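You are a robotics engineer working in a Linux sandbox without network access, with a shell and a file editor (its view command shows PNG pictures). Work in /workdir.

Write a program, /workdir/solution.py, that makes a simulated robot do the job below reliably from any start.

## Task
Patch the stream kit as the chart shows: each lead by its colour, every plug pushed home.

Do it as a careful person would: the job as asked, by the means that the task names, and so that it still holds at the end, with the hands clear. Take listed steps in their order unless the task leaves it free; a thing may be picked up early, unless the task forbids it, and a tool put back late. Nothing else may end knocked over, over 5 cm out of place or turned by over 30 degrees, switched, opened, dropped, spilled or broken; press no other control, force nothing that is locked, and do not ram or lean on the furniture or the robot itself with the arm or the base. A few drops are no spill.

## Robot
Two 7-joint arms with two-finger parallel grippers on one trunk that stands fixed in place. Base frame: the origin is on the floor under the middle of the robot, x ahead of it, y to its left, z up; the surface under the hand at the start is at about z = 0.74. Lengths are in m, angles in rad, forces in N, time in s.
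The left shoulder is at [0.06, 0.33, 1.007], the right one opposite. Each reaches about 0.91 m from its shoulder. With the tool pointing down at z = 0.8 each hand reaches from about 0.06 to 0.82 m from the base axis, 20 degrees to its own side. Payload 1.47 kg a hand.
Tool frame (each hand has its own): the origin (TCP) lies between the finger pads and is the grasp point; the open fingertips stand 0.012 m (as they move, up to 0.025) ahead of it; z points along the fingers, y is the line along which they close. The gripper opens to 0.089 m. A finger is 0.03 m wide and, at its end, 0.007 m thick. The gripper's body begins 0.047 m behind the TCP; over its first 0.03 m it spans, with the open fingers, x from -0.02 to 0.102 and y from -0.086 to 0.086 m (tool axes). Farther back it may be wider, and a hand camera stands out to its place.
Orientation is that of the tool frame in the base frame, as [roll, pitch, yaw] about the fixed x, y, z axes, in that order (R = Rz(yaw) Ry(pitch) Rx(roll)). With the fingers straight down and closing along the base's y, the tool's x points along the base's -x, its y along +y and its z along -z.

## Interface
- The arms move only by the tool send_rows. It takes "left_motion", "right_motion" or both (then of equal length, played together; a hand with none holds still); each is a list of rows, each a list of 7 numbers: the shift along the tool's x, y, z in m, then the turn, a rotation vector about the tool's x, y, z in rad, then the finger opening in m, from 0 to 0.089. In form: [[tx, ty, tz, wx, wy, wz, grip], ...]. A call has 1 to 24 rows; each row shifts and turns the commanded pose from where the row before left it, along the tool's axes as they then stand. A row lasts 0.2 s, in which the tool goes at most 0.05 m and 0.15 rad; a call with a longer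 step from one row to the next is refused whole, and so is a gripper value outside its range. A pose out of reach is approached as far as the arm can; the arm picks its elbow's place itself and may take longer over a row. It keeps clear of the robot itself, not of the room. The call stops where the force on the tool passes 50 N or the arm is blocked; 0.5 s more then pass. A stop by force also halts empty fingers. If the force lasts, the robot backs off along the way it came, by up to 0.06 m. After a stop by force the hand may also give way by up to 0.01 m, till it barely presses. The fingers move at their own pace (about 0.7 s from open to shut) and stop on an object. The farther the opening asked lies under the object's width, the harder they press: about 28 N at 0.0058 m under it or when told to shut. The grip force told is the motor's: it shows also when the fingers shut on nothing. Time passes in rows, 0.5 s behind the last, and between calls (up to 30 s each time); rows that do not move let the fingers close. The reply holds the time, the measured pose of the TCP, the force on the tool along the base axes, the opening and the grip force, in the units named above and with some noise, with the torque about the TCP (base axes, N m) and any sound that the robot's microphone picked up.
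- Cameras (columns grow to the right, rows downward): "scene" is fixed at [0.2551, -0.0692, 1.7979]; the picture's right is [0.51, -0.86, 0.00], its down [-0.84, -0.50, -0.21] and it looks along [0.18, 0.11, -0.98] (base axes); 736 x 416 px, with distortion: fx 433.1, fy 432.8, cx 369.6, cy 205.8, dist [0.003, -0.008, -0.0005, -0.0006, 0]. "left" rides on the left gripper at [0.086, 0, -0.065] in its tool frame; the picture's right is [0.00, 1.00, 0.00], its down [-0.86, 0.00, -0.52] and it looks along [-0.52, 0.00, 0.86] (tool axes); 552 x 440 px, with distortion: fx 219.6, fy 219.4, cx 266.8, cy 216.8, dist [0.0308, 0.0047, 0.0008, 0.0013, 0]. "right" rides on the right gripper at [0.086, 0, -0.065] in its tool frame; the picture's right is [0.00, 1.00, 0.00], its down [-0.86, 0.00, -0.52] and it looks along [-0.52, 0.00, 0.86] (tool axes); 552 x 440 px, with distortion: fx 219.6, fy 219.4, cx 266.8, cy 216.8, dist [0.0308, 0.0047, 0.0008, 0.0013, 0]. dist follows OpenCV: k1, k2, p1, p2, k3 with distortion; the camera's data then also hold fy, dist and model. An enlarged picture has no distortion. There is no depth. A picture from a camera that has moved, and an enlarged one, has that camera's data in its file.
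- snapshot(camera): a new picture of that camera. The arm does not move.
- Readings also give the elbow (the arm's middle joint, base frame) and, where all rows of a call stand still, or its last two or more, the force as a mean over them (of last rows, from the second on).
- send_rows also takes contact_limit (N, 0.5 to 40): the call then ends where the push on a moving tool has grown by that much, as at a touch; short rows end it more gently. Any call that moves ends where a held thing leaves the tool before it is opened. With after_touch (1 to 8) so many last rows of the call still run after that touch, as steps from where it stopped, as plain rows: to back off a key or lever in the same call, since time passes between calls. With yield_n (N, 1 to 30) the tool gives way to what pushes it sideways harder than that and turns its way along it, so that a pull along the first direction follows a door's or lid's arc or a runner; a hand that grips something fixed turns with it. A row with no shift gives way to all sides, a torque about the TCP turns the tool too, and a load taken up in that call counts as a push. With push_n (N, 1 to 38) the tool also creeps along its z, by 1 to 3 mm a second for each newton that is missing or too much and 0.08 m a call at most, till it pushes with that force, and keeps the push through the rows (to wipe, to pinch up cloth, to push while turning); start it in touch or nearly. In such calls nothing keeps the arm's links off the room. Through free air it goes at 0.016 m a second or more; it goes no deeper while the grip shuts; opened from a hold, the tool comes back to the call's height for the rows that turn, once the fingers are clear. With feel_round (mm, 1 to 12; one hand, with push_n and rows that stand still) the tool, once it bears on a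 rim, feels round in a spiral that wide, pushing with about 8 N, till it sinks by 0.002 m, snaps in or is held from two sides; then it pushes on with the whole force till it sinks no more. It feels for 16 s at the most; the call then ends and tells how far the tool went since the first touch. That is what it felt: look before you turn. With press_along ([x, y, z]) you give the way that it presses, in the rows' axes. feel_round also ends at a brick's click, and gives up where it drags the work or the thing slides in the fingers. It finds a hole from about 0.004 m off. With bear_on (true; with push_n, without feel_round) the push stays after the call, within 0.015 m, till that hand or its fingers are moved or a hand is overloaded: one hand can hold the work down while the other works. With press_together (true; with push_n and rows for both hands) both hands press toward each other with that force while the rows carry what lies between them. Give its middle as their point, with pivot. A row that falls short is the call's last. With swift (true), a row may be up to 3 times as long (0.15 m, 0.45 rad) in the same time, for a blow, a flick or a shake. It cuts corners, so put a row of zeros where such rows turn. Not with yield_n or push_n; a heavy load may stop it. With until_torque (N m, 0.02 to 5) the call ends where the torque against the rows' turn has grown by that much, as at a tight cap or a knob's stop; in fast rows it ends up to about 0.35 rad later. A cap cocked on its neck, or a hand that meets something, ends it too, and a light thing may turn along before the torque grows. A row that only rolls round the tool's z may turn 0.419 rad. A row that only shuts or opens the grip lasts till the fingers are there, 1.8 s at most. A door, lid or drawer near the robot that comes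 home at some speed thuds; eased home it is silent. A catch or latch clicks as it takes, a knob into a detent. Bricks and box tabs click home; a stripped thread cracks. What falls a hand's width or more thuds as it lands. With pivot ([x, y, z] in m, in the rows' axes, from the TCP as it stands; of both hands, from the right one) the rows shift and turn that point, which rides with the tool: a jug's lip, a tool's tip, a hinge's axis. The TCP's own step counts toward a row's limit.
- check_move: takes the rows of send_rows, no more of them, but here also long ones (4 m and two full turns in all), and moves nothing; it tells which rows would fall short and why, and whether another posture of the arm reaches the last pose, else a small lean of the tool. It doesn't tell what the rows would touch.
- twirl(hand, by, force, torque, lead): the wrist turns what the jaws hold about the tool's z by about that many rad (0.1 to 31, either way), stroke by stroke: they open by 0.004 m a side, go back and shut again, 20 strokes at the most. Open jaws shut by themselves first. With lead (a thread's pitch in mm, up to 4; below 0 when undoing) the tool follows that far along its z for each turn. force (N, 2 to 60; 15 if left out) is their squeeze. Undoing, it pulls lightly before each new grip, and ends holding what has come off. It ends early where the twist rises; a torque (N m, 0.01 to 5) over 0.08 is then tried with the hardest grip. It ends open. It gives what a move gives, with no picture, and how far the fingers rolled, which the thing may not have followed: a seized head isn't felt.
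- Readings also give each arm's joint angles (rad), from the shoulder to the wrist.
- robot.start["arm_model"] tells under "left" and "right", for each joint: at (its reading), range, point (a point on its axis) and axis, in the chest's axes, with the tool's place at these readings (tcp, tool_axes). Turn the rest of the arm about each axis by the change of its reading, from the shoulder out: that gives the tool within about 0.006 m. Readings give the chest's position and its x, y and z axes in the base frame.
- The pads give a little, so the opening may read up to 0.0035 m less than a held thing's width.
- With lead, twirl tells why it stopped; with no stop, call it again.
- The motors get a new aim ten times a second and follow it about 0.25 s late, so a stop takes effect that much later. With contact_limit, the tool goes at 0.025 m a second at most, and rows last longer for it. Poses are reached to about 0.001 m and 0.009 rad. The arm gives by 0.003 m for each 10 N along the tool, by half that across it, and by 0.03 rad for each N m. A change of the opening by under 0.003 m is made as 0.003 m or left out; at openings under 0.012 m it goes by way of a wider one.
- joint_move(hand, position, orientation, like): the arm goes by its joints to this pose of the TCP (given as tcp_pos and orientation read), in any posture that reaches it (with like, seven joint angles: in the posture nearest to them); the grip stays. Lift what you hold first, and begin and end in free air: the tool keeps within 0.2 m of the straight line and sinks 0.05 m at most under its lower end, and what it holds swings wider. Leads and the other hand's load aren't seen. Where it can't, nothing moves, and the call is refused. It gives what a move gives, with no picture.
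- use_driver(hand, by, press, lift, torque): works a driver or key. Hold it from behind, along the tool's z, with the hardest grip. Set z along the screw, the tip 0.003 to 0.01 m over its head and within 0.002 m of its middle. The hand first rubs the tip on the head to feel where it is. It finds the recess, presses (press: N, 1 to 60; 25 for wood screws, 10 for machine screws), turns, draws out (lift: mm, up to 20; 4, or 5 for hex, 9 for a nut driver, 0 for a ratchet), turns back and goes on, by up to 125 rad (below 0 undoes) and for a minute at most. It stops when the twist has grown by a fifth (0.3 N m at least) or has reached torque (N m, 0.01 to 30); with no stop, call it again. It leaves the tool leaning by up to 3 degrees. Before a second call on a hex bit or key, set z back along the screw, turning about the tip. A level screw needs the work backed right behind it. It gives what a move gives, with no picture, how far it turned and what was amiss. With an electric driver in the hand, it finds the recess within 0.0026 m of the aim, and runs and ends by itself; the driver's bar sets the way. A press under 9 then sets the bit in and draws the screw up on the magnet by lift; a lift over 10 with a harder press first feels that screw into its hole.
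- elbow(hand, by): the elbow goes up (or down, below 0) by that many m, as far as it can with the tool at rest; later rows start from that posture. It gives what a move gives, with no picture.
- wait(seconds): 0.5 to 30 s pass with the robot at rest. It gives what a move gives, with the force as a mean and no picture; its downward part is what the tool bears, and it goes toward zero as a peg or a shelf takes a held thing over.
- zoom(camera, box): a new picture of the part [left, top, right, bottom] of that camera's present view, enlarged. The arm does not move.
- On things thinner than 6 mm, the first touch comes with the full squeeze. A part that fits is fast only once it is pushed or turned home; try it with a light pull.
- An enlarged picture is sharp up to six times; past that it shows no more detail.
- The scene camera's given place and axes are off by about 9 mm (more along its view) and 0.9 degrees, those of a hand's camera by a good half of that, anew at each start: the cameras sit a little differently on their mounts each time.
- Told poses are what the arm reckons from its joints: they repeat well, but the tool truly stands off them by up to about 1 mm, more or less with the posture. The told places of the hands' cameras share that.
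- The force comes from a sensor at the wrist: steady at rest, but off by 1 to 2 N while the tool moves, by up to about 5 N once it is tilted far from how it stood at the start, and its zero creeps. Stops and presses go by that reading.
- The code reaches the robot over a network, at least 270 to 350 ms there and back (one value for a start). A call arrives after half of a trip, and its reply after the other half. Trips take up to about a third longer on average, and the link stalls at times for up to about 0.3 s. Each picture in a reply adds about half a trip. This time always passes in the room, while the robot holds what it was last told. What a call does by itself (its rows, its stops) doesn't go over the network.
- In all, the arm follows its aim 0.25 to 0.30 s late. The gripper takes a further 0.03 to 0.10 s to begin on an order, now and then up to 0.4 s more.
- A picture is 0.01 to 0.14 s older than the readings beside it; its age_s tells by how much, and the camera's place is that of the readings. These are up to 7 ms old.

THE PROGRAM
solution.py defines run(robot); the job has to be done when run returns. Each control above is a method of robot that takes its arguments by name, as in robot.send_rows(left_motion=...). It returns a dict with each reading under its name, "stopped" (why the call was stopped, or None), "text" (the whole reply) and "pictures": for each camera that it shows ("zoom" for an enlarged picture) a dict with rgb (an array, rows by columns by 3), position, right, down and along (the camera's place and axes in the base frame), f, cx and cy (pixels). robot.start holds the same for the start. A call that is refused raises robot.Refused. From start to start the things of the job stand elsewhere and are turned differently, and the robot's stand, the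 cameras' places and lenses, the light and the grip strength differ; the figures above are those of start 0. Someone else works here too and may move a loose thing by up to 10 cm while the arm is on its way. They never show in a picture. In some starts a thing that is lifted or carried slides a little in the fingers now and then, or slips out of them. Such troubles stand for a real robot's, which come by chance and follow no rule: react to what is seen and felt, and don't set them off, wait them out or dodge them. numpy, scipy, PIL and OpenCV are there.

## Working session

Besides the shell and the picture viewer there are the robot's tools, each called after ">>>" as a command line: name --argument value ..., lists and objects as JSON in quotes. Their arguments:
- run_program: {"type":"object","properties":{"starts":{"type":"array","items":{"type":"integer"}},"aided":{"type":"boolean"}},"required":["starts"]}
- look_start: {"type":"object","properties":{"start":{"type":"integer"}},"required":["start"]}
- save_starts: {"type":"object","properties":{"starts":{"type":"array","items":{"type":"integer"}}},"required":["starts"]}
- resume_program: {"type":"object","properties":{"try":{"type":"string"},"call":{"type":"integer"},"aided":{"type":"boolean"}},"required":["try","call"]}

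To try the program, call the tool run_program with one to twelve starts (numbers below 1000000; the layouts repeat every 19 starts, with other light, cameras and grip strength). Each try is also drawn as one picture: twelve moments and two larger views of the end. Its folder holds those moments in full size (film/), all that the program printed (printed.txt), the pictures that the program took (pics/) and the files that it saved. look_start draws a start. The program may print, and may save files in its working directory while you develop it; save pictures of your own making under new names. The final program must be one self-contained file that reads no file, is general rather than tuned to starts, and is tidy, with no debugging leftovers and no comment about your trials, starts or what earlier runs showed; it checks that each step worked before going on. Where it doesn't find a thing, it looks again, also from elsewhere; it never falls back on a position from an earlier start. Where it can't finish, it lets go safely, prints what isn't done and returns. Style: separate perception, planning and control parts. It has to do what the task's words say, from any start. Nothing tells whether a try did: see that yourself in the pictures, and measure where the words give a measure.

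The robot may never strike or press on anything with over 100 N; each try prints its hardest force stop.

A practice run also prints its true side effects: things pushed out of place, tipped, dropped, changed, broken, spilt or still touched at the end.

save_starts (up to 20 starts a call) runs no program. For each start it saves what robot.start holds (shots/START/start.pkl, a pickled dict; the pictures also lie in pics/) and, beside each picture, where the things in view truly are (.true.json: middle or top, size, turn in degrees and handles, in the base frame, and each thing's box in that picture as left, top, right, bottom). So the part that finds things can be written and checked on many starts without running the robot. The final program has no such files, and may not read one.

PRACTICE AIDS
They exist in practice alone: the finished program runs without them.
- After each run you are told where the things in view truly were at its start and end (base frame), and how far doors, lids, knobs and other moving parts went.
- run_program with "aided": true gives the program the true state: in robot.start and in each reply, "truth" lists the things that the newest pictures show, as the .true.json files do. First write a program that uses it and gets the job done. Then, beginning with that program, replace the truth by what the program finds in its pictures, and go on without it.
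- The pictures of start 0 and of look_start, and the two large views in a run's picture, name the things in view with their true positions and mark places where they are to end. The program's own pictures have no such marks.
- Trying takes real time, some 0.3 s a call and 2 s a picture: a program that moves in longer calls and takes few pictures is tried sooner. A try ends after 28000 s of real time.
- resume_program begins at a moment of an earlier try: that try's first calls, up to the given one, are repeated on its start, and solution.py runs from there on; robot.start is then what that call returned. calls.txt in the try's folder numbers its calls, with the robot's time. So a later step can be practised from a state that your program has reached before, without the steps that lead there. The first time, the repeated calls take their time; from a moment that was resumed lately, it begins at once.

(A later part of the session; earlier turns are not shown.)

```bash
cd /workdir; cat src/3_hold.py src/4_plan.py
```

```text
# ---- The plug in the fingers ----

PINCH = 7 * MM  # where along a plug the pads hold it
BLOOM = 1.5 * MM  # a lit plug looks about this much nearer than it is


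def held_edges(shape, nose_width):
    """A plug's edges as places (along, across, toward the camera): those that run along it, and those across."""
    def sides(first, last, n):
        return [np.linspace(np.multiply(first, [1, side, 1]), np.multiply(last, [1, side, 1]), n) for side in (-1, 1)]

    def bar(s, half, out, n):
        return np.linspace((s, -half, out), (s, half, out), n)

    def arc(s, radius, span, n):
        angles = np.linspace(-span, span, n) * DEG
        return np.column_stack([np.full(n, s), radius * np.sin(angles), radius * np.cos(angles)])

    along = sides((-1, 4.11, 0), (-9, 2.99, 0), 7)
    across = [arc(-10, 2.85, 80, 7)]
    if shape.keyed:
        w, t = nose_width / 2, (sum(NOSE) - nose_width) / 2
        along += sides((34, w, t), (40, w, t), 7) + sides((24, 7.3, 6.7), (28, 7.3, 6.7), 4)
        across += [bar(29.6, 4, 6.7, 9), bar(43, w - 2.2, t - 1.8, 9), *sides((0, 4.9, 0), (0, 6, 0), 3)]
    else:
        along += sides((35, 3.175, 0), (56, 3.175, 0), 8) + sides((23, 7.3, 0.4), (29, 7.3, 0.4), 4)
        across += [arc(24, 7.4, 45, 9), arc(30, 7.3, 45, 7), arc(60, 1.9, 40, 9), *sides((0, 4.9, 4), (0, 6, 2), 3)]
    return np.concatenate(along) * MM, np.concatenate(across) * MM


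def edge_maps(view, blur):
    """How sharp the upright and the level edges of the picture are, each relative to its surroundings."""
    maps = []
    for dx, dy in ((1, 0), (0, 1)):
        smooth = cv2.GaussianBlur(view.rgb.astype(np.float32), (0, 0), sigmaX=blur if dx else 2.5,
                                  sigmaY=blur if dy else 2.5)
        slope = np.linalg.norm(cv2.Sobel(smooth, cv2.CV_32F, dx, dy, ksize=1), axis=2) * blur
        maps.append(slope / (cv2.dilate(slope, np.ones((1 + 16 * dy, 1 + 16 * dx))) + 4))
    return maps


def measure_held(shots, guess):
    """The held plug in the tool frame, and whether a keyed nose has its wide side across the jaws.

    The shots are (view, hand's pose). They tell little about the plug's distance and slant, so these
    stay as guessed unless the plug has clearly slipped.
    """
    side = np.array([0.0, 1.0, 0.0])
    axis = unit(guess.axis * [1, 0, 1])
    frame = np.array([axis, side, np.cross(side, axis)])
    spreads = np.array([10 * MM, 0.7 * MM, 5 * MM, 1.5 * DEG, 20 * DEG])
    maps = {blur: [edge_maps(view, blur) for view, _ in shots] for blur in (2.0, 0.8)}

    def poses(x):
        axes = unit(axis + x[:, 3:] @ frame[1:])
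        return guess.at(PINCH) * [1, 0, 1] + x[:, :3] @ frame - PINCH * axes, axes

    def merit(x, blur, edges):
        rears, axes = poses(x)
        across = unit(side - axes[:, 1:2] * axes)
        frames = np.stack([axes, across, np.cross(across, axes)], 1)
        sharpness = [pick_up(image, view.project(hand.place(rears[:, None] + places @ frames))[0]).mean(1)
                     for (view, hand), images in zip(shots, maps[blur]) for image, places in zip(images, edges)]
        return np.mean(sharpness, 0) - 0.015 * np.square(x / spreads).sum(1)

    def fit(nose_width, slipped):
        edges = held_edges(guess.shape, nose_width)
        grid = np.array(list(product(np.arange(-14, 14.1, 0.5) * MM, np.array([-0.6, 0, 0.6]) * MM,
                                     np.arange(-6, 8.1, 2) * MM if slipped else [0], [0],
                                     np.arange(-30, 30.1, 2) * DEG if slipped else [0])))
        x = grid[merit(grid, 2.0, edges).argmax()]
        steps = np.array([0.4 * MM, 0.2 * MM, (0.01 + slipped) * 0.8 * MM, 0.5 * DEG, (0.01 + slipped) * DEG])
        for blur in maps:
            x, score = climb(lambda trials: merit(trials, blur, edges), x, blur * steps, 10)
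        say('      fit', slipped, nose_width, round(score, 2), (x / [MM, MM, MM, DEG, DEG]).round(1))  #D
        if slipped:
            x[2] -= BLOOM
            score -= 0.08 if abs(x[2]) > 2.5 * MM or abs(x[4]) > 5 * DEG else 1
        rears, axes = poses(x[None])
        return Plug(guess.colour, rears[0], axes[0], score), nose_width == max(NOSE)

    fits = [fit(*case) for case in product(NOSE if guess.shape.keyed else NOSE[:1], (False, True))]
    return max(fits, key=lambda option: option[0].score)


# ======================================================================================
# Planning
# ======================================================================================

RELEASE_OPENING = 22 * MM
CAP_OPENING = 24 * MM
APPROACH = 0.16 * UP
AWKWARD = 3.0  # the cost of a plan above which laying the plug elsewhere is considered


class Chain:
    """An arm's kinematics, for many postures at once."""

    def __init__(self, model, chest):
        self.at = np.array(model["at"])
        self.low, self.high = np.array(model["range"]).T
        self.low[5] = 0.31  # the arm keeps its wrist bent
        points = chest.place(np.array([*model["point"], model["tcp"]]))
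        self.shoulder, self.links = points[0], np.diff(points, axis=0)
        self.axes = unit(np.array(model["axis"]) @ chest.R.T)
        self.tool = chest.R @ np.array(model["tool_axes"]).T
        self.skews = np.array([np.cross(np.eye(3), axis) for axis in self.axes])

    def forward(self, q):
        """Tool places, tool axes, joint places and joint axes."""
        angles = (q - self.at)[..., None, None]
        turns = np.eye(3) + np.sin(angles) * self.skews + (1 - np.cos(angles)) * (self.skews @ self.skews)
        p, R = np.tile(self.shoulder, (len(q), 1)), np.tile(np.eye(3), (len(q), 1, 1))
        joints, axes = [], []
        for i, link in enumerate(self.links):
            joints.append(p)
            axes.append(R @ self.axes[i])
            R = R @ turns[:, i]
            p = p + R @ link
        return p, R @ self.tool, np.stack(joints, 1), np.stack(axes, 1)

    def solve(self, pose, q, rounds):
        """Postures for the pose, grown from q, and their room to the joint limits (below 0: none)."""
        for i in range(rounds):
            p, R, joints, axes = self.forward(q)
            error = np.c_[pose.p - p, 0.15 * np.cross(R, pose.R, axis=-2).sum(-1)]
            jacobian = np.concatenate([np.cross(axes, p[:, None] - joints), 0.3 * axes], 2)
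            inverse = jacobian @ np.linalg.inv(jacobian.transpose(0, 2, 1) @ jacobian + 1e-4 * np.eye(6))
            ease = np.maximum(0, self.low + 0.5 - q) - np.maximum(0, q - self.high + 0.5)
            ease = (ease - 0.06 * q * [1, 0, 1, 0, 1, 0, 0]) * (i < rounds - 3)
            step = ease + np.einsum("nij,nj->ni", inverse, error - np.einsum("nij,ni->nj", jacobian, ease))
            q = np.clip(q + step / np.maximum(1, np.abs(step).max(1, keepdims=True) / 0.35), self.low, self.high)
        p, R, joints, _ = self.forward(q)
        reached = np.linalg.norm(pose.p - p, axis=1) + 0.1 * np.linalg.norm(pose.R - R, axis=(1, 2)) < 3 * MM
        elbow_up = joints[:, 3, 2] > self.shoulder[2] + 0.03
        return q, np.where(reached & elbow_up, np.minimum(q - self.low, self.high - q).min(1), -1)

    def postures(self, pose, near):
        """Distinct postures for the pose; roomy ones and those like the near one come first."""
        bearing = azimuth_of(pose.p - self.shoulder) * self.axes[0, 2]
        seeds = [(bearing + swing, 0, -swing, 2.1, roll, 1.3, twist)
                 for swing, roll, twist in product((-0.8, 0.8), (-0.9, 0.9), (-2.4, -0.8, 0.8, 2.4))]
        q, room = self.solve(pose, np.array([near, *seeds]), 36)
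        cost = strain(room) + 0.12 * np.abs(q - near).sum(1)
        kept = []
        for i in np.argsort(cost):
            if room[i] > 0.02 and all(np.abs(q[i] - other).max() > 0.5 for other in kept):
                kept.append(q[i])
        return np.array(kept).reshape(-1, 7)

    def follow(self, poses, q):
        """The least room to the joint limits along the poses, for each starting posture."""
        least = np.full(len(q), np.inf)
        for pose in poses:
            q, room = self.solve(pose, q, 9)
            least = np.minimum(least, room)
        return least


def strain(room):
    """The cost of coming this near to a joint limit."""
    return np.where(room > 0.02, 12 * np.maximum(0, 0.35 - room) ** 2, np.inf)


class Bench:
    """What stands firm: table, devices, chart and the plugs in their sockets."""

    def __init__(self, kit, filled):
        self.kit, self.filled = kit, set(filled)
        posts = [(-8, 8, SOCKET_Y[name] - 8, SOCKET_Y[name] + 8, 0, 42) for name in filled]
        self.solids = np.array(KIT_SOLIDS + posts) * MM
        chart_x = CHART_FOOT + CHART_LEAN * (CHART_TOP + DEVICE_HEIGHT)
        lines = [np.linspace((chart_x, -0.4, CHART_TOP), (chart_x, 0.8, CHART_TOP), 80)]
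        for corners in box_corners(self.solids).reshape(-1, 8, 3):
            for a, b in ((0, 1), (2, 3), (4, 5), (6, 7), (1, 3), (3, 7), (7, 5), (5, 1)):
                count = 2 + int(np.linalg.norm(corners[a] - corners[b]) / (5 * MM))
                lines.append(np.linspace(corners[a], corners[b], count))
        self.edges = kit.place(np.concatenate(lines))

    def distance(self, points):
        """How far the points are from the devices, the seated plugs and the chart."""
        local = self.kit.local(points)
        before_chart = CHART_FOOT + CHART_LEAN * (local[:, 2] + DEVICE_HEIGHT) - local[:, 0]
        return np.minimum(box_distance(local, self.solids), np.maximum(before_chart, local[:, 2] - CHART_TOP))

    def anchor_of(self, colour):
        """Where this lead's cord is fixed, if one of its plugs is in."""
        return next((self.kit.socket(name) + 0.04 * UP for name in PATCH_CHART[colour] if name in self.filled), None)

    def floor_under(self, point):
        """The height of the table or of the device that carries something at this point."""
        local = self.kit.local(point)
        over_device = box_distance(local[None] * [1, 1, 0] - MM * UP, np.array(KIT_SOLIDS) * MM)[0] < 8 * MM
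        return self.kit.p[2] if over_device and local[2] > -2 * MM else self.kit.table

    def clearance(self, pose, opening):
        """How far the hand keeps from everything firm; the fingertips may come down to the table."""
        boxes = hand_boxes(opening)
        corners = box_corners(boxes)
        corners = pose.place(np.stack([corners, corners * [1, -1, 1]], 1).reshape(-1, 3))
        gaps = [self.distance(corners).min(), corners[32:, 2].min() - self.kit.table]
        near = self.edges[np.linalg.norm(self.edges - pose.place(-0.12 * UP), axis=1) < 0.2]
        return min(gaps + [hand_distance(pose, boxes, near).min(initial=1.0)])


def fingertip_height(pose):
    return pose.place(FINGER_HEEL * [[1, 1, 1], [-1, 1, 1]])[:, 2].min()


def hand_distance(pose, boxes, points):
    local = pose.local(points)
    local[:, 1] = np.abs(local[:, 1])
    return box_distance(local, boxes)


def tightness(gap, wanted):
    """A cost that grows as a gap falls below the wanted one, and forbids a collision."""
    return np.inf if gap < 1 * MM else 1.5 * max(0, 1 - gap / wanted) ** 2


def viewpoint(target, back, side, distance, heading, mount):
    """The hand's pose that looks at the target from this far, above the fingers in the picture.

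    The camera stands off the vertical by the angle back along the heading and by side to its left.
    """
    offset = unit(UP + np.tan(back) * level(heading) + np.tan(side) * level(heading + 90 * DEG))
    R = tool_axes(heading, back - 11 * DEG)
    return Pose(target + distance * offset - R @ mount.p, R)


class Clutter:
    """The loose plugs and cords around a plug, leaving out the stretch of its own cord that is given."""

    def __init__(self, survey, target, own_cord=()):
        balls = [(plug.at(s), GRIP_RADIUS if s < GRIP_LENGTH - 4 * MM else 4 * MM)
                 for plug in survey.plugs if plug is not target for s in np.arange(4 * MM, plug.shape.length, 4 * MM)]
        self.balls = np.array([ball for ball, _ in balls]).reshape(-1, 3)
        self.radii = np.array([radius for _, radius in balls])
        own = survey.cords[target.colour]
        for point in own_cord:
            own = own[np.linalg.norm((own - point) * [1, 1, 0.5], axis=1) > 7 * MM]
        self.foreign = np.concatenate([cord for colour, cord in survey.cords.items() if colour != target.colour])
        self.cords = np.concatenate([own, self.foreign])

    def cords_near(self, point, reach):
        return self.cords[np.linalg.norm(self.cords - point, axis=1) < reach]

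    def plug_gap(self, pose, boxes):
        return (hand_distance(pose, boxes, self.balls) - self.radii).min(initial=1.0)

    def cord_count(self, pose, boxes, cords):
        return np.sum(np.clip((CORD_RADIUS + 0.7 * MM - hand_distance(pose, boxes, cords)) / (2 * MM), 0, 1))

    def finger_cost(self, entry, opening, shut, width):
        """For what the fingers land on, and what they sweep up as they close."""
        fingers, closed = hand_boxes(opening)[:2], hand_boxes(width + 3 * MM)[:1]
        way, cords = [entry.shifted(lift * MM * UP) for lift in (0, 6, 14, 25)], self.cords_near(shut.p, 0.06)
        gap = min(self.plug_gap(pose, fingers) for pose in way)
        landed = max(self.cord_count(pose, fingers, cords) for pose in way)
        swept = self.cord_count(shut, closed, cords)
        return (2 * tightness(min(gap, self.plug_gap(shut, closed) + 3 * MM) + 2 * MM, 6 * MM)
                + 3 * np.tanh(landed / 4) + 1.5 * np.tanh(swept / 4))

    def body_cost(self, pose, opening):
        """For the cords that the rest of the hand presses down on its way, or that could hook round a finger."""
        body, cords = hand_boxes(opening)[2:], self.cords_near(pose.p, 0.25)
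        if self.plug_gap(pose, body) < 0:
            return np.inf
        way = [pose.shifted(lift * MM * UP) for lift in (0, 15, 35, 60)]
        throat = np.array([(-13, 13, 0, opening / MM / 2 + 4, -50, 2)]) * MM
        return (sum(0.4 * np.tanh(self.cord_count(passed, body, cords) / 8) for passed in way)
                + 5 * np.tanh(max(self.cord_count(passed, throat, self.foreign) for passed in way) / 15))


@dataclass(frozen=True)
class Grasp:
    """The open fingers come down at entry, and close on something this wide while the hand moves over to shut.

    Where they close on the cord, slack is the cord's length from there to the plug, which is taken as straight.
    """
    plug: Plug
    shut: Pose
    width: float = 2 * GRIP_RADIUS
    slack: float = 0.0
    entry: Pose = None
    opening: float = None
    cost: float = 0.0

    @property
    def held(self):
        """The plug in the tool frame, once the fingers have centred it."""
        plug = self.plug.seen_from(self.shut)
        axis = unit(plug.axis * [1, 0, 1])
        return Plug(plug.colour, plug.at(PINCH) * [1, 0, 1] - PINCH * axis, axis)

    @property
    def spot(self):
        return self.shut.place(FINGER_HEEL * [0, 0, 1])

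    def following(self, plug):
        """The same grasp on the plug where it lies now."""
        swing = turn((azimuth_of(plug.axis) - azimuth_of(self.plug.axis)) * UP)
        old, new = self.plug.at(PINCH), plug.at(PINCH) * [1, 1, 0] + self.plug.at(PINCH) * UP
        entry, shut = (Pose(new + swing @ (pose.p - old), swing @ pose.R) for pose in (self.entry, self.shut))
        return replace(self, plug=plug, entry=entry, shut=shut)


def with_entry(grasp, bench, clutter, extra):
    """The grasp with the cheapest opening and sideways offset for the fingers to come down; None if there is none."""
    best = replace(grasp, cost=np.inf)
    for play, offset, cost in [(18, 0, 0), (18, 4, 0.15), (18, -4, 0.15), (12, 0, 0.15), (12, 3, 0.4), (12, -3, 0.4),
                               (12, 4.3, 0.6), (12, -4.3, 0.6), (7, 0, 0.6), (6, 1.5, 0.9), (6, -1.5, 0.9)]:
        entry, opening = grasp.shut.shifted(offset * MM * grasp.shut.R[:, 1]), grasp.width + play * MM + extra
        cost += grasp.cost
        if cost < best.cost:
            cost += tightness(bench.clearance(entry, opening), 6 * MM)
        if cost < best.cost:
            cost += clutter.finger_cost(entry, opening, grasp.shut, grasp.width)
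        if cost < best.cost:
            best = replace(grasp, entry=entry, opening=opening, cost=cost)
    if np.isfinite(best.cost):
        best = replace(best, cost=best.cost + clutter.body_cost(best.entry, best.opening))
    return best if np.isfinite(best.cost) else None


def slanted_grasps(plug, survey, bench):
    """Grasps from behind, with the hand slanting down, from which the plug can go into a socket."""
    clutter, rise = Clutter(survey, plug), np.arcsin(plug.axis[2])
    depths = {5.8 * MM: 0, 2 * MM: 0.4} if plug.shape.keyed else {5.8 * MM: 0}
    for slant, skew, depth in product(np.array([30, 37, 44, 52, 62]) * DEG, np.array([0, -15, 15]) * DEG, depths):
        angle = slant + rise
        if not 22 * DEG < angle < 47 * DEG:
            continue
        R = tool_axes(azimuth_of(plug.axis) + skew, slant - 90 * DEG)
        toe = np.interp(angle, [30 * DEG, 45 * DEG], [24.5 * MM, 26 * MM])
        heel = plug.at(toe - 30 * MM * np.sin(angle)) - depth * unit(UP - plug.axis[2] * plug.axis)
        heel[2] = max(heel[2], bench.floor_under(heel) + 1.7 * MM)
        cost = 3 * abs(angle - 32 * DEG) + 3 * abs(skew) + depths[depth]
        yield with_entry(Grasp(plug, Pose(heel - R @ FINGER_HEEL, R), cost=cost), bench, clutter, abs(skew) * 20 * MM)


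def pinches(plug, survey, bench):
    """Grasps from above that serve to lay a plug somewhere else: by its grip, by its bare end or by its cord."""
    step = 8 * MM
    cord = survey.cord_behind(plug, step)
    clutter = Clutter(survey, plug, cord)

    def pinch(lying, point, heading, lean, cost, width, slack=0.0, depth=9 * MM, extra=0.0):
        R = tool_axes(azimuth_of(lying.axis) + heading, lean)
        pose = Pose(point - R @ (FINGER_HEEL * [-0.6 * np.sign(lean), 0, 1]), R)
        height = max(point[2] - depth, bench.floor_under(point) + 1.1 * MM)
        grasp = Grasp(lying, pose.shifted((height - fingertip_height(pose)) * UP), width, slack, cost=cost)
        return with_entry(grasp, bench, clutter, extra)

    for about, (depth, cost) in product((0, np.pi), ((9 * MM, 0), (2.2 * MM, 0.3))):
        for lean in (0, -0.45, 0.45):
            yield pinch(plug, plug.middle, about, lean, cost + 0.3 * abs(lean), 2 * GRIP_RADIUS, depth=depth)
        yield pinch(plug, plug.at(GRIP_LENGTH + 17.5 * MM), about, 0, cost + 0.6, plug.shape.end_width, depth=depth)
    for i, about, lean, skew in product((2, 3, 4, 6, 8, 11, 15, 20), (0, np.pi), (0, -0.45, 0.45), (0, -0.4, 0.4)):
        if i + 1 < len(cord):
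            course = level(azimuth_of(cord[i - 1] - cord[i + 1]))
            straight = Plug(plug.colour, cord[i] + (i * step + BOOT_LENGTH) * course, course)
            yield pinch(straight, cord[i], about + skew, lean, 0.9 + 9 * i * step + abs(skew) + 0.8 * abs(lean),
                        2 * CORD_RADIUS, i * step, extra=2 * MM + abs(skew) * 20 * MM)


def free_places(plug, survey, name, anchor):
    """Places (with their costs) where the plug would lie free and handy, its cord reaching to the anchor if any."""
    kit, clutter = survey.kit, Clutter(survey, plug, survey.cord_behind(plug, 8 * MM))
    places = []
    for x, dy, azimuth in product(np.arange(-0.09, -0.205, -0.0225), np.arange(-0.12, 0.13, 0.03), (75, 100, 125)):
        middle = kit.place(np.array([x, kit.local(plug.middle)[1] + dy, GRIP_RADIUS - DEVICE_HEIGHT]))
        axis = level(azimuth * DEG + kit.yaw)
        place = Plug(plug.colour, middle - axis * plug.shape.coloured / 2, axis)
        if anchor is not None and np.linalg.norm(place.rear - anchor) > 0.7 * CORD_LENGTH:
            continue
        crowding = [np.clip(1 - place.distance(points, -0.04, 0.06).min(initial=1.0) / room, 0, 1)
                    for points, room in ((clutter.balls, 0.04), (clutter.cords, 0.03))]
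        unseen = np.mean([not view.shows(middle, 20) for view in survey.views])
        places.append((place, 4 * crowding[0] + 2 * crowding[1] + unseen + 2 * np.linalg.norm(middle - plug.middle)
                       + 0.5 * np.linalg.norm(axis - plug.axis) + abs(middle[1] - kit.socket(name)[1])
                       + 6 * max(0, x + 0.125)))
    return sorted(places, key=lambda option: option[1])


def laying_way(start, grasp, place, kit):
    """Poses that lay the grasped plug at the place; one that hangs by its cord is drawn out backward."""
    down = grasp.following(place).shut
    above_plug = 0 if grasp.slack else fingertip_height(grasp.shut) - grasp.plug.middle[2] + GRIP_RADIUS
    down = down.shifted((kit.table + max(above_plug + 0.5 * MM, 1.5 * MM) - fingertip_height(down)) * UP)
    lift = min(0.06 + 0.8 * grasp.slack, 0.16)
    return [start.shifted(lift * UP), down.shifted(lift * (UP + 0.6 * place.axis * (grasp.slack > 0))), down]


def upright(held, heading, tip):
    """The hand's pose in which the held plug points straight down with its tip at this place."""
    R = tool_axes(heading, np.arctan2(held.axis[0], held.axis[2]))
    R = turn(np.cross(R @ held.axis, -UP)) @ R
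    return Pose(tip - R @ held.tip, R)


def home_depth(shape):
    return shape.length - GRIP_LENGTH


def backed_off(pose):
    """Where the opened fingers have left an upright plug."""
    return pose.shifted(28 * MM * level(azimuth_of(pose.R[:, 0])) + 22 * MM * UP)


def along(way, step, angle):
    return [pose for a, b in zip(way, way[1:]) for pose in a.way_to(b, step, angle)]


def carry_way(start, held, heading, name, bench):
    """Poses that bring the held plug from the start to just before and above its socket, or None.

    The plug crosses high over the other cords, and so that its own cord stays slack and trails in front of the row.
    """
    kit, socket, anchor = bench.kit, bench.kit.socket(name), bench.anchor_of(held.colour)
    x, y, _ = kit.local(start.place(held.middle)) - kit.local(socket)
    if y > 0.04:
        stops = [(-0.02, y, 0.1), (-0.02, 0, 0.1)]
    elif anchor is not None and socket[1] - anchor[1] > CORD_LENGTH / 2:
        stops = [(min(x, -0.07), min(y, -0.06), 0.085), (-0.07, -0.06, 0.085)]
    else:
        stops = [(min(x, -0.08), y, 0.1), (-0.08, 0, 0.1)]
    risen = start.shifted(max(0, socket[2] + 0.09 - fingertip_height(start)) * UP)
    way = [risen] + [upright(held, heading, socket + kit.R @ stop) for stop in (*stops, (-0.025, 0, 0.03))]
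    gaps = [min(bench.clearance(pose, 2 * GRIP_RADIUS), bench.distance(pose.place(held.tip)[None])[0])
            for pose in along(way, 0.04, 0.25)]
    return way if min(gaps) > 8 * MM else None


def routes(start, held, name, bench, wide=False):
    """The headings in which the hand can bring the held plug home and let go, with their costs and ways.

    A keyed plug has its wide side along the row; wide tells whether that side lies across the jaws.
    """
    if held.shape.keyed:
        headings = {180: 0} if wide else {90: 0, 270: 1}
    else:
        headings = {95: 0, 112: 0.1, 135: 0.3, 155: 0.6, 180: 0.9, 210: 1.2, 245: 1.5}
    tip, found = bench.kit.socket(name) - home_depth(held.shape) * UP, []
    for heading, cost in headings.items():
        heading = heading * DEG + bench.kit.yaw
        home = upright(held, heading, tip + 3 * MM * UP)
        gap = min(bench.clearance(pose, RELEASE_OPENING) for pose in (home, backed_off(home), home.shifted(0.04 * UP)))
        way = carry_way(start, held, heading, name, bench) if gap > 3 * MM else None
        if way is not None:
            found.append((heading, cost + tightness(gap - 2 * MM, 7 * MM), [start, *way, home]))
    return found


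def cap_poses(plug, bench):
    """Poses, the roomiest first, in which the nearly closed fingertips stand on the rear of an upright plug."""
    options = []
    for heading in np.array([95, 135, 180, 225, 265]) * DEG:
        R = tool_axes(heading + bench.kit.yaw, 14 * DEG)
        pose = Pose(plug.rear - R @ (FINGER_HEEL * [0.2, 0, 1]), R)
        beside, home = pose.shifted(-10 * MM * UP), pose.shifted((bench.kit.p[2] + GRIP_LENGTH - plug.rear[2]) * UP)
        gap = min(bench.clearance(passed, CAP_OPENING) for passed in (backed_off(beside), beside, home))
        options.append((tightness(gap, 12 * MM) + 0.1 * heading, pose))
    return [pose for cost, pose in sorted(options, key=lambda option: option[0]) if np.isfinite(cost)]


@dataclass(frozen=True)
class Plan:
    """Which arm takes the plug, how and in what posture; place is where it lays it, if not into the socket."""
    side: str
    grasp: Grasp
    posture: np.ndarray
    cost: float
    place: Plug = None


def plans_for(grasps, sequels, chains, postures):
    """Plans, the cheapest first, that follow a grasp up with one of its sequels (cost, poses, place)."""
    plans = []
    for grasp in sorted(grasps, key=lambda grasp: grasp.cost)[:24]:
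        if plans and grasp.cost > min(plan.cost for plan in plans) + 0.3:
            break
        options = list(sequels(grasp))
        for side, chain in chains.items() if options else ():
            q = chain.postures(grasp.entry.shifted(APPROACH), postures[side])
            for cost, way, place in options if len(q) else ():
                costs = grasp.cost + cost + strain(chain.follow([grasp.shut, *along(way, 0.1, 0.45)], q))
                costs += 0.8 * np.abs(grasp.shut.p[1] + way[-1].p[1] - 2 * chain.shoulder[1])
                if np.isfinite(costs.min()):
                    plans.append(Plan(side, grasp, q[costs.argmin()], costs.min(), place))
    return sorted(plans, key=lambda plan: plan.cost)


def choose_plans(survey, plugs, name, filled, tried, chains, postures):
    """Plans to take a plug straight to the socket or, where that is too awkward, to lay it free first."""
    kit, bench = survey.kit, Bench(survey.kit, filled)

    def rated(plug, grasps):
        """A grasp costs more on a doubtful plug, where it was tried before, or if it leaves the harder plug for later."""
        extra = 6 * max(0, 0.8 - plug.score) + sum(
            2.5 * np.clip((0.04 - bench.distance(other.middle[None])[0]) / 0.025, 0, 1)
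            for other in plugs if other is not plug and other.score > 0.7)
        return [replace(grasp, cost=grasp.cost + extra + 2 * sum(np.linalg.norm(grasp.spot - spot) < 12 * MM
                                                                 for spot in tried))
                for grasp in grasps if grasp is not None]

    def to_socket(grasp):
        for wide in (False, True) if grasp.plug.shape.keyed else (False,):
            for _, cost, way in sorted(routes(grasp.shut, grasp.held, name, bench, wide), key=lambda route: route[1])[:4]:
                yield cost, way, None

    plans = plans_for([grasp for plug in plugs for grasp in rated(plug, slanted_grasps(plug, survey, bench))],
                      to_socket, chains, postures)
    if plans and plans[0].cost < AWKWARD:
        return plans
    for plug in plugs:
        places = free_places(plug, survey, name, bench.anchor_of(plug.colour))[:12]

        def to_table(grasp):
            ways = ((cost, [grasp.shut, *laying_way(grasp.shut, grasp, place, kit)], place) for place, cost in places)
            clear = (option for option in ways if all(bench.clearance(pose, grasp.opening) > 3 * MM
                                                      for pose in along(option[1][1:], 0.03, 0.3)))
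            return [(2 + 0.5 * cost, way, place) for cost, way, place in islice(clear, 2)]

        plans += plans_for(rated(plug, pinches(plug, survey, bench)), to_table, chains, postures)
    return sorted(plans, key=lambda plan: plan.cost)
```

```bash
cd /workdir; cat src/5_ctrl.py
```

```text
# ======================================================================================
# Control
# ======================================================================================

PICTURE = np.array([552, 440])
FINGER_ROW = 243  # the fingers reach up to this row of a hand camera's picture
TRAVEL_OPENING = 30 * MM
CLEAR_HEIGHT = 0.95


class Setback(Exception):
    """A step did not work out; the job goes on from a fresh look."""


class Caught(Exception):
    """A hand cannot be moved away without force."""


class Arm:
    """One arm with its gripper and camera."""

    def __init__(self, robot, side, readings):
        self.robot, self.side, self.readings = robot, side, readings
        start = robot.start
        self.chain = Chain(start["arm_model"][side], Pose(np.array(start["chest position"]),
                                                          np.array(start["chest axes"]).T))
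        picture = start["pictures"][side]
        camera = camera_pose(picture)
        self.mount = Pose(self.pose.local(camera.p), self.pose.R.T @ camera.R)
        self.f, self.centre = picture["f"], np.array([picture["cx"], picture["cy"]])
        self.correction = np.zeros(6)
        self.opening = TRAVEL_OPENING
        self.snapped = False
        self.kit = None

    def _read(self, name):
        return np.array(self.readings[f"{self.side}_{name}"])

    @property
    def pose(self):
        return Pose(self._read("tcp_pos"), Rotation.from_euler("xyz", self._read("orientation")).as_matrix())

    @property
    def joints(self):
        return self._read("joint angles")

    @property
    def force(self):
        return self._read("ft_force")

    @property
    def width(self):
        return float(self._read("width"))

    def _note(self, reply):
        self.readings.update(reply)
        self.snapped |= "snap" in reply["text"]
        return not reply["stopped"]

    def _rows(self, poses, step, angle):
        rows, last = [], self.pose
        for goal in poses:
            for pose in last.way_to(goal, step, angle):
                rows.append([*last.local(pose.p).tolist(), *turn_between(last.R, pose.R).tolist(), self.opening])
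                last = pose
        return rows

    def move(self, *poses, opening=None, limit=None, step=0.035):
        """Go through the poses in straight lines. False if the move was stopped."""
        if opening is not None:
            self.opening = float(opening)
        rows = self._rows(poses, step, 0.12) + [[0.0] * 6 + [self.opening]]
        options = {"contact_limit": limit} if limit else {}
        return all(self._note(self.robot.send_rows(**{f"{self.side}_motion": rows[i:i + 24]}, **options))
                   for i in range(0, len(rows), 24))

    def shift(self, by, **options):
        return self.move(self.pose.shifted(by), **options)

    def grip(self, opening):
        self.opening = float(opening)
        self._note(self.robot.send_rows(**{f"{self.side}_motion": [[0.0] * 6 + [self.opening]] * 2}))

    def press(self, force, rest, turns=((0, 0, 0),) * 6, **options):
        """Push straight down with this force, easing off what pushes sideways, and rock by these turns."""
        R = self.pose.R
        rows = [[0.0] * 3 + (np.array(by, float) @ R).tolist() + [self.opening] for by in turns]
        rows[0][:3] = (0.35 * MM * (self.force - rest) * [1, 1, 0] @ R).tolist()
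        self._note(self.robot.send_rows(**{f"{self.side}_motion": rows}, push_n=force,
                                        press_along=(-UP @ R).tolist(), **options))

    def feel_round(self, reach):
        """Push down lightly and, on a rim, spiral till the tool sinks."""
        self._note(self.robot.send_rows(**{f"{self.side}_motion": [[0.0] * 6 + [self.opening]] * 6}, push_n=6,
                                        press_along=(-UP @ self.pose.R).tolist(), feel_round=reach / MM))

    def reaches(self, *poses):
        try:
            reply = self.robot.check_move(**{f"{self.side}_motion": self._rows(poses, 0.3, 0.9)})
        except self.robot.Refused:
            return False
        return "fall short" not in reply["text"]

    def swing_to(self, pose, posture):
        """Go by the joints. False if the robot finds no way."""
        try:
            return self._note(self.robot.joint_move(
                hand=self.side, position=pose.p.tolist(), like=posture.tolist(),
                orientation=Rotation.from_matrix(pose.R).as_euler("xyz").tolist()))
        except self.robot.Refused:
            return False

    def look(self, target=None, width=305, above_fingers=True):
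        """A picture that is this many of the camera's pixels wide, as nearly centred on the target as can be."""
        size = PICTURE * width / PICTURE[0]
        centre = PICTURE / 2
        if target is not None:
            local = corrected(self.mount, self.correction).local(self.pose.local(target))
            centre = self.centre + self.f * local[:2] / max(local[2], 0.01)
        limit = np.maximum([PICTURE[0], FINGER_ROW if above_fingers else PICTURE[1]], size)
        corner = np.clip(centre - size / 2, 0, limit - size)
        box = [int(v) for v in (*corner, *(corner + size))]
        picture = self.robot.zoom(camera=self.side, box=box)["pictures"]["zoom"]
        view = View(picture, self.correction)
        view.n = picture['n']  #D
        return view


class Patcher:
    """The job, step by step."""

    def __init__(self, robot):
        readings = dict(robot.start)
        self.arms = {side: Arm(robot, side, readings) for side in ("right", "left")}
        self.colour_for = {name: colour for colour, names in PATCH_CHART.items() for name in names}
        self.order = sorted(self.colour_for, key=SOCKET_Y.get)
        self.filled = {}  # the plug that stands in each socket, as last seen
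        self.home = set()
        self.last_seen = {}
        self.tried = []
        self.active = None
        self.collisions = 0

    # ---- Getting about ----

    def bench(self, arm):
        return Bench(arm.kit, self.filled)

    def park(self, arm):
        outward = np.sign(arm.chain.shoulder[1])
        self.travel(arm, Pose(np.array([0.32, 0.56 * outward, 1.08]), tool_axes(90 * DEG, 0)))

    def use(self, side):
        """The arm of this side, with the other one out of its way."""
        if self.active not in (None, side):
            self.park(self.arms[self.active])
        self.active = side
        return self.arms[side]

    def swing_is_clear(self, arm, posture):
        if arm.kit is None:
            return np.abs(posture - arm.joints).max() < 1.0
        p, R, _, _ = arm.chain.forward(np.linspace(arm.joints, posture, 12))
        bench = self.bench(arm)
        return (p[:, 2].min() > min(p[0, 2], p[-1, 2]) - 0.02
                and all(bench.clearance(Pose(*pose), arm.opening) > 15 * MM for pose in zip(p[1:-1], R[1:-1])))

    def rise(self, arm):
        """Lift the empty hand clear of the cords. Where one is hooked on it, give way and twist it off."""
        for twist in (0.9, -1.8, 1.8, -0.9, 0):
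            free = arm.force
            if arm.pose.p[2] > CLEAR_HEIGHT - 0.02 or arm.shift((CLEAR_HEIGHT - arm.pose.p[2]) * UP, limit=5):
                return
            pull = unit(arm.force - free - 0.5 * UP)
            say('   HOOKED', arm.force - free)  #D
            note('hooked', view=arm.look(None, 552, above_fingers=False))  #D
            for pose in (Pose(arm.pose.p + share * pull, turn(twist * UP) @ arm.pose.R) for share in (0.06, 0.03, 0)):
                if self.bench(arm).clearance(pose, 60 * MM) > 5 * MM and fingertip_height(pose) > arm.kit.table + 0.02:
                    arm.move(pose, opening=60 * MM, limit=8)
                    break
        raise Caught(f"a cord is caught on the {arm.side} hand")

    def swing(self, arm, pose, posture):
        """Go by the joints; a hand that is held back on the way returns, and is not sent again."""
        before, joints = arm.pose, arm.joints
        if arm.swing_to(pose, posture):
            return True
        if np.abs(arm.joints - joints).max() > 0.01:
            arm.swing_to(before, joints)
            self.collisions += 1
            if self.collisions > 2:
                raise Caught(f"the {arm.side} arm is held back again and again")
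        return False

    def travel(self, arm, pose, posture=None):
        """Bring the empty hand through free air to the pose."""
        def aloft(low):
            return Pose(np.array([min(low.p[0], 0.38), low.p[1], max(low.p[2], 1.04)]), low.R)

        for goal in [posture] if posture is not None else arm.chain.postures(pose, arm.joints)[:3]:
            if not self.swing_is_clear(arm, goal):
                say('   detour')  #D
                arm.move(aloft(arm.pose))
                self.swing(arm, aloft(pose), goal)
            if self.swing(arm, pose, goal):
                return True
        return False

    def look_from(self, arm, target, back, side, distance, heading=90, width=305):
        """Go to a viewpoint (angles in degrees) and take a picture of the target; None if out of reach."""
        for further in (0, 0.04, 0.08, 0.14):
            pose = viewpoint(target, back * DEG, side * DEG, distance + further, heading * DEG, arm.mount)
            if arm.kit is None or self.bench(arm).clearance(pose, arm.opening) > 0.025:
                return arm.look(target, width) if self.travel(arm, pose) else None
        return None

    # ---- Finding the kit ----

    def find_kit(self, arm):
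        """A first, rough place of the kit: by the blue encoder, confirmed by the sockets beside it."""
        top = 0.74 + DEVICE_HEIGHT
        for x, y in ((0.52, -0.18), (0.52, -0.36), (0.52, 0.02), (0.42, -0.18), (0.62, -0.18), (0.52, 0.2)):
            view = self.look_from(arm, np.array([x, y, top]), 0, 14, 0.37)
            for guess in encoder_guesses(view, top) if view else ():
                close = self.look_from(arm, guess + [0, 0.04, 0], 0, 22, 0.28, width=190)
                spot = close and find_socket(close, "ENCODER IN", guess, 30 * MM)
                if spot is not None:
                    kit = Kit(spot, np.eye(3))
                    if find_socket(close, "SWITCHER VIEW", kit.socket("SWITCHER VIEW"), 14 * MM) is not None:
                        return kit
        raise Setback("the kit was not found")

    def calibrate(self, arm, kit, names):
        """Fix the camera's mounting and the kit's place together, from sockets seen from several sides."""
        arm.kit, sightings = kit, []
        shots = [(0, 20, 0.27, 90), (35, 12, 0.23, 90), (-25, 12, 0.25, 90), (15, 15, 0.22, 130), (-10, 12, 0.24, 35),
                 (10, 10, 0.22, 90), (0, 25, 0.30, 110), (20, 20, 0.26, 70), (-15, 20, 0.26, 100)]
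        for i, shot in enumerate(shots):
            view = self.look_from(arm, arm.kit.socket(names[i % len(names)]), *shot, width=170)
            for name in SOCKET_Y if view else ():
                spot = find_socket(view, name, arm.kit.socket(name), (18 if i < 3 else 12) * MM)
                if spot is not None:
                    sightings.append((view, name, spot))
            if i >= 5 and len({id(view) for view, _, _ in sightings}) >= 6:
                break
        if len({id(view) for view, _, _ in sightings}) < 4:
            raise Setback(f"the {arm.side} camera saw too few sockets")
        arm.kit, arm.correction, miss = adjust(sightings, kit)
        say('CAL', arm.side, arm.kit.p, arm.kit.yaw, arm.correction / MM, miss / MM, len(sightings))  #D
        note('cal', side=arm.side, kit=arm.kit, correction=arm.correction, sightings=sightings, start=kit)  #D

    def prepare(self):
        right, left = self.arms["right"], self.arms["left"]
        for arm in (left, right):
            arm.grip(TRAVEL_OPENING)
        self.park(left)
        kit = self.find_kit(self.use("right"))
        self.calibrate(right, kit, ["SWITCHER PGM", "ENCODER NET", "SWITCHER AUX", "SWITCHER VIEW", "SWITCHER PGM",
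                                    "SCREEN IN"])
        self.calibrate(self.use("left"), right.kit, ["SWITCHER IN 3", "SWITCHER IN 2", "SWITCHER IN 1",
                                                     "SWITCHER IN 3", "SWITCHER IN 2", "STAGE CAM OUT"])

    # ---- Finding a plug ----

    def looker(self, place):
        """The arm that looks at this place; the one at work keeps on while it can."""
        return self.use("left" if place[1] > {"right": 0.17, "left": -0.12}[self.active] else "right")

    def survey(self, place):
        arm = self.looker(place)
        place = np.array([place[0], place[1], arm.kit.table + 0.01])
        views = [self.look_from(arm, place, back, side, 0.33, width=270) for back, side in ((14, -8), (0, 22), (-20, -8))]
        survey = Survey([view for view in views if view], arm.kit, self.filled)
        for plug, name in product(list(survey.plugs), self.order):
            if self.colour_for[name] == plug.colour and plug.stands_at(arm.kit.socket(name)):
                self.filled[name] = plug
                survey.plugs.remove(plug)
        for colour in {plug.colour for plug in survey.plugs}:
            self.last_seen[colour] = [np.mean([plug.middle for plug in survey.plugs if plug.colour == colour], 0)]
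        say('SURVEY', place, [(p.colour, p.middle.round(3).tolist(), round(azimuth_of(p.axis) / DEG), round(np.arcsin(p.axis[2]) / DEG), round(float(p.score), 2)) for p in survey.plugs])  #D
        note('survey', survey=survey, kit=arm.kit, place=place, filled=set(self.filled), side=arm.side)  #D
        return survey

    def search(self, colour):
        """Surveys that show a loose plug of this colour, with those plugs, going along the table."""
        kit = self.arms["right"].kit
        middle = np.mean([kit.socket(name) for name in PATCH_CHART[colour]], 0) + [-0.13, 0.08, -DEVICE_HEIGHT]
        stations = [middle + [0, dy, 0] for dy in (0, 0.26, -0.26, 0.52, -0.52) if abs(middle[1] + dy) < 0.7]
        visited = []
        for station in self.last_seen.get(colour, []) + stations:
            arm = self.looker(station)
            view = self.look_from(arm, station, 0, 0, 0.36)
            spots = thick_spots(view, colour, arm.kit, self.filled) if view else []
            note('spots', view=view, colour=colour, spots=spots, kit=arm.kit)  #D
            for spot in spots:
                if all(np.linalg.norm(spot - other) > 0.08 for other in visited):
                    visited.append(np.mean([other for other in spots if np.linalg.norm(other - spot) < 0.1], 0))
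                    survey = self.survey(visited[-1] - [0, 0.025, 0])
                    plugs = [plug for plug in survey.plugs if plug.colour == colour]
                    if plugs:
                        yield survey, plugs

    # ---- Taking a plug and laying it down ----

    def descend(self, arm, grasp):
        """From above: see that the plug still lies there, bring the fingers down and close them on it."""
        arm.move(grasp.entry.shifted(35 * MM * UP), opening=grasp.opening, limit=8)
        if not grasp.slack:
            view = arm.look(grasp.plug.middle, 170, above_fingers=False)
            plug = fit_plug([view], arm.kit, grasp.plug, 4 * MM, 0.01 * MM, 0.12)
            say('   relook', round(plug.score, 2), 'moved', (plug.middle - grasp.plug.middle) / MM, round((azimuth_of(plug.axis) - azimuth_of(grasp.plug.axis)) / DEG, 1))  #D
            note('relook', view=view, plug=plug, grasp=grasp, kit=arm.kit)  #D
            if plug.score < 0.6 * grasp.plug.score or np.linalg.norm(plug.middle - grasp.plug.middle) > 12 * MM:
                raise Setback("the plug no longer lies where it was seen")
            grasp = grasp.following(plug)
        arm.move(grasp.entry.shifted(17 * MM * UP), limit=8)
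        if not arm.move(grasp.entry, limit=4):
            if arm.pose.p[2] - grasp.entry.p[2] > 3 * MM:
                raise Setback("a finger landed on something")
            grasp = replace(grasp, shut=grasp.shut.shifted((arm.pose.p[2] + 0.7 * MM - grasp.shut.p[2]) * UP))
        arm.move(grasp.shut, opening=0)
        if abs(arm.width - grasp.width) > 2 * MM:
            arm.grip(0)
        if abs(arm.width - grasp.width) > 3.5 * MM:
            raise Setback("the fingers did not close on the plug")
        return replace(grasp, shut=arm.pose)

    def take(self, arm, grasp):
        """Close the fingers as planned; gives the grasp as it was made."""
        self.tried.append(grasp.spot)
        try:
            return self.descend(arm, grasp)
        except Setback:
            self.let_go(arm, grasp.opening)
            raise

    def let_go(self, arm, opening):
        arm.grip(opening)
        self.rise(arm)

    def lay(self, arm, grasp, place):
        """Lay what the hand holds down at the place or, if it is held up on the way, where it came from."""
        *way, down = laying_way(arm.pose, grasp, place, arm.kit)
        if not arm.move(*way, limit=7):
            say('   lay stopped')  #D
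            place, down = grasp.plug, grasp.shut
            arm.move(down.shifted((arm.pose.p[2] - down.p[2]) * UP), limit=7)
        arm.move(down, limit=4)
        note('laid', view=arm.look(place.middle, 300, above_fingers=False), grasp=grasp, place=place)  #D
        self.let_go(arm, grasp.width + 12 * MM)
        self.last_seen[place.colour] = [place.middle]

    # ---- Plugging in ----

    def shot(self, arm, held):
        """A picture of the plug in the fingers, with the hand's pose."""
        if arm.width < 2 * GRIP_RADIUS - 4 * MM:
            raise Setback("the plug slipped out of the fingers")
        view = arm.look(arm.pose.place(held.at(22 * MM)), 175, above_fingers=False)
        note('held', stage='', view=view, held=held, hand=arm.pose, kit=arm.kit)  #D
        return view, arm.pose

    def see_held(self, shots, guess):
        """The plug as it lies in the fingers now, and whether a keyed nose is wide."""
        held, wide = measure_held(shots, guess)
        say('   held', round(held.score, 2), wide, 'dtip', ((held.tip - guess.tip) / MM).round(1), 'dang', round(np.degrees(np.arcsin(held.axis[0]) - np.arcsin(guess.axis[0])), 1))  #D
        if held.score < 0.35:
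            raise Setback("the plug lies askew in the fingers")
        return held, wide

    def carry(self, arm, held, wide, name):
        """Bring the held plug, turned upright, to just before its socket; gives the hand's heading there."""
        options = []
        for heading, cost, way in routes(arm.pose, held, name, self.bench(arm), wide):
            room = arm.chain.follow(along(way, 0.1, 0.45), arm.joints[None])
            options.append((cost + min(strain(room)[0], 3), heading, way))
        for cost, heading, way in sorted(options, key=lambda option: option[0]):
            if arm.reaches(*way[1:]):
                say('   carry', round(heading / DEG), round(cost, 2))  #D
                if not arm.move(*way[1:-1], limit=9):
                    raise Setback("the plug was held up on its way")
                return heading
        raise Setback("the arm cannot bring the plug to its socket like this")

    def enter(self, arm, held, heading, socket, rest):
        """Bring the tip into the socket's mouth. Where it lands beside it, see by how much and try again."""
        def sunk():
            say('   tip', ((arm.pose.place(held.tip) - socket) / MM).round(1), (arm.force - rest).round(1))  #D
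            return socket[2] - arm.pose.place(held.tip)[2] > 5.5 * MM

        for reach in (0, 0, 4 * MM, 8 * MM):
            arm.move(upright(held, heading, socket + 4 * MM * UP), limit=6)
            arm.move(upright(held, heading, socket - 7 * MM * UP), limit=4, step=3 * MM)
            if sunk():
                return
            arm.feel_round(reach) if reach else arm.press(6, rest)
            view, hand = self.shot(arm, held)
            if sunk():
                return
            held, _ = self.see_held([(view, hand)], held)
            resting = hand.local(view.onto(view.project(hand.place(held.tip))[0], socket[2]))
            say('   resting', ((hand.place(resting) - socket) / MM).round(1))  #D
            held = replace(held, rear=held.rear + np.clip(resting - held.tip, -4 * MM, 4 * MM))
            arm.shift(8 * MM * UP)
        raise Setback("the plug did not find the socket's mouth")

    def press_home(self, arm, socket, rest):
        """Push ever harder, and at last rock the plug, until it snaps in; then take the load off again."""
        arm.snapped, force = False, 13
        for _ in range(16):
            before = arm.pose.p[2]
            arm.press(force, rest)
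            say('   push', force, arm.force - rest, round((arm.pose.p[2] - before) / MM, 1), arm.snapped)  #D
            stuck = before - arm.pose.p[2] < 1.5 * MM
            if arm.snapped or (stuck and force == 38):
                break
            force = min(force + 5 * stuck, 38)
        for angle in (2 * DEG, 4 * DEG):
            if not arm.snapped:
                tilts = [0 * UP] + [angle * level(a) for a in np.linspace(0, 2 * np.pi, 13)] + [0 * UP]
                tilts = [tilt / 2 + following / 2 for tilt, following in zip(tilts[:1] + tilts, tilts + tilts[-1:])]
                arm.press(force, rest, np.diff(tilts, axis=0), pivot=arm.pose.local(socket - 5 * MM * UP).tolist())
                say('   rock', force, arm.force - rest, arm.snapped)  #D
        for _ in range(2):
            arm.press(2, rest)

    def plug_in(self, arm, grasp, name):
        """Bring the grasped plug to the socket and push it in."""
        arm.shift(0.06 * UP, limit=9)
        held, wide = self.see_held([self.shot(arm, grasp.held)], grasp.held)
        heading = self.carry(arm, held, wide, name)
        shots, socket = [self.shot(arm, held)], arm.kit.socket(name)
        views = [arm.look(socket, 100, above_fingers=False)]
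        arm.move(upright(held, heading, socket + 20 * MM * UP), upright(held, heading, socket + 10 * MM * UP), limit=8)
        shots.append(self.shot(arm, held))
        held, _ = self.see_held(shots, held)
        socket, seen = pinpoint(views + [shots[-1][0]], name, socket)
        say('   socket off', (socket - arm.kit.socket(name)) / MM, seen, cords_across(shots[-1][0], arm.kit, socket))  #D
        if cords_across(shots[-1][0], arm.kit, socket):
            raise Setback("a cord lies across the socket")
        rest = arm.force
        self.enter(arm, held, heading, socket, rest)
        self.press_home(arm, socket, rest)
        note('athome', socket=socket, name=name, snapped=arm.snapped)  #D

    def withdraw(self, arm, name):
        """Leave the plug in the socket, and see how it stands."""
        arm.grip(RELEASE_OPENING)
        arm.move(backed_off(arm.pose), limit=8)
        self.judge(arm, name, arm.look(arm.kit.socket(name) + 20 * MM * UP, 140, above_fingers=False))
        arm.shift(0.05 * UP + 0.02 * level(azimuth_of(arm.pose.R[:, 0])), limit=6)
        self.rise(arm)

    def judge(self, arm, name, view):
        """Note what the picture shows of this socket's plug."""
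        socket = arm.kit.socket(name)
        plug = standing_plug(view, socket, self.colour_for[name])
        note('judge', view=view, kit=arm.kit, name=name, plug=plug)  #D
        self.filled.pop(name, None)
        self.home.discard(name)
        if plug is not None:
            self.filled[name] = plug
            say('   JUDGE', name, round(plug.score, 2), round((plug.at(GRIP_LENGTH)[2] - socket[2]) / MM, 1))  #D
            if plug.at(GRIP_LENGTH)[2] - socket[2] < 1.6 * MM:
                self.home.add(name)

    def serve(self, name):
        """Take a plug of the right colour and put it into the socket, or lay it where it can be taken."""
        chains = {side: arm.chain for side, arm in self.arms.items()}
        for survey, plugs in islice(self.search(self.colour_for[name]), 2):
            if name in self.filled:
                return self.inspect(name)
            postures = {side: arm.joints for side, arm in self.arms.items()}
            plans = choose_plans(survey, plugs, name, self.filled, self.tried, chains, postures)
            for plan in plans[:5]:
                say('PLAN', plan.side, 'lay' if plan.place else 'plug', plan.grasp.plug.middle, 'width', plan.grasp.width, 'slack', plan.grasp.slack, 'open', round(plan.grasp.opening, 3), 'angle', round(np.degrees(np.arcsin(plan.grasp.held.axis[0]))), 'cost', round(plan.grasp.cost, 2), round(plan.cost, 2), plan.posture.round(2))  #D
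                arm = self.use(plan.side)
                if not (self.travel(arm, plan.grasp.entry.shifted(APPROACH), plan.posture) and arm.reaches(plan.grasp.entry)):
                    continue
                grasp = self.take(arm, plan.grasp)
                if plan.place is not None:
                    return self.lay(arm, grasp, plan.place)
                try:
                    self.plug_in(arm, grasp, name)
                except Setback:
                    if arm.width > 2 * GRIP_RADIUS - 4 * MM:
                        self.lay(arm, grasp, grasp.plug)
                    else:
                        self.let_go(arm, TRAVEL_OPENING)
                    raise
                return self.withdraw(arm, name)
        raise Setback("no plug could be taken")

    def finish(self, name):
        """Push a plug that stands in its socket home, with the fingertips on its rear shoulder."""
        plug = self.filled[name]
        bench = Bench(self.arms[self.active].kit, set(self.filled) - {name})
        for side in sorted(self.arms, key=lambda side: abs(self.arms[side].chain.shoulder[1] - plug.rear[1])):
            for pose in cap_poses(plug, bench):
                arm, beside = self.use(side), pose.shifted(-10 * MM * UP)
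                if self.travel(arm, backed_off(beside).shifted(0.1 * UP)) and arm.reaches(backed_off(beside), beside):
                    arm.move(backed_off(beside), opening=CAP_OPENING, limit=8)
                    arm.move(beside, pose.shifted(3 * MM * UP), limit=8)
                    arm.grip(9.5 * MM)
                    self.press_home(arm, arm.kit.socket(name), arm.force)
                    return self.withdraw(arm, name)
        raise Setback("the plug could not be reached")

    def inspect(self, name):
        """Look at a socket from the front, and from other sides where that shows no plug that is home."""
        socket = self.arms[self.active].kit.socket(name)
        arm = self.looker(socket)
        for back, side in ((0, 38), (30, 25), (-28, 28)):
            view = self.look_from(arm, socket + 15 * MM * UP, back, side, 0.29, width=120)
            if view is not None:
                self.judge(arm, name, view)
            if name in self.home:
                return

    def complete(self, name):
        for _ in range(7):
            if name in self.home:
                return
            say('=====', name)  #D
            try:
                self.finish(name) if name in self.filled else self.serve(name)
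            except Setback as setback:
                print(f"{name}: {setback}")
                say('SETBACK', setback)  #D

    def patch(self):
        self.prepare()
        for _ in range(2):
            for name in self.order:
                self.complete(name)
            for name in reversed(self.order):
                self.inspect(name)
            if len(self.home) == len(self.order):
                break
        self.park(self.arms[self.active])


def run(robot):
    robot = Proxy(robot)  #D
    patcher = Patcher(robot)
    try:
        patcher.patch()
    except (Setback, Caught) as trouble:
        print(f"Stopped: {trouble}.")
    missing = [name for name in patcher.order if name not in patcher.home]
    print(f"Not done: no plug is home in {', '.join(missing)}." if missing else "All ten plugs are home.")
```

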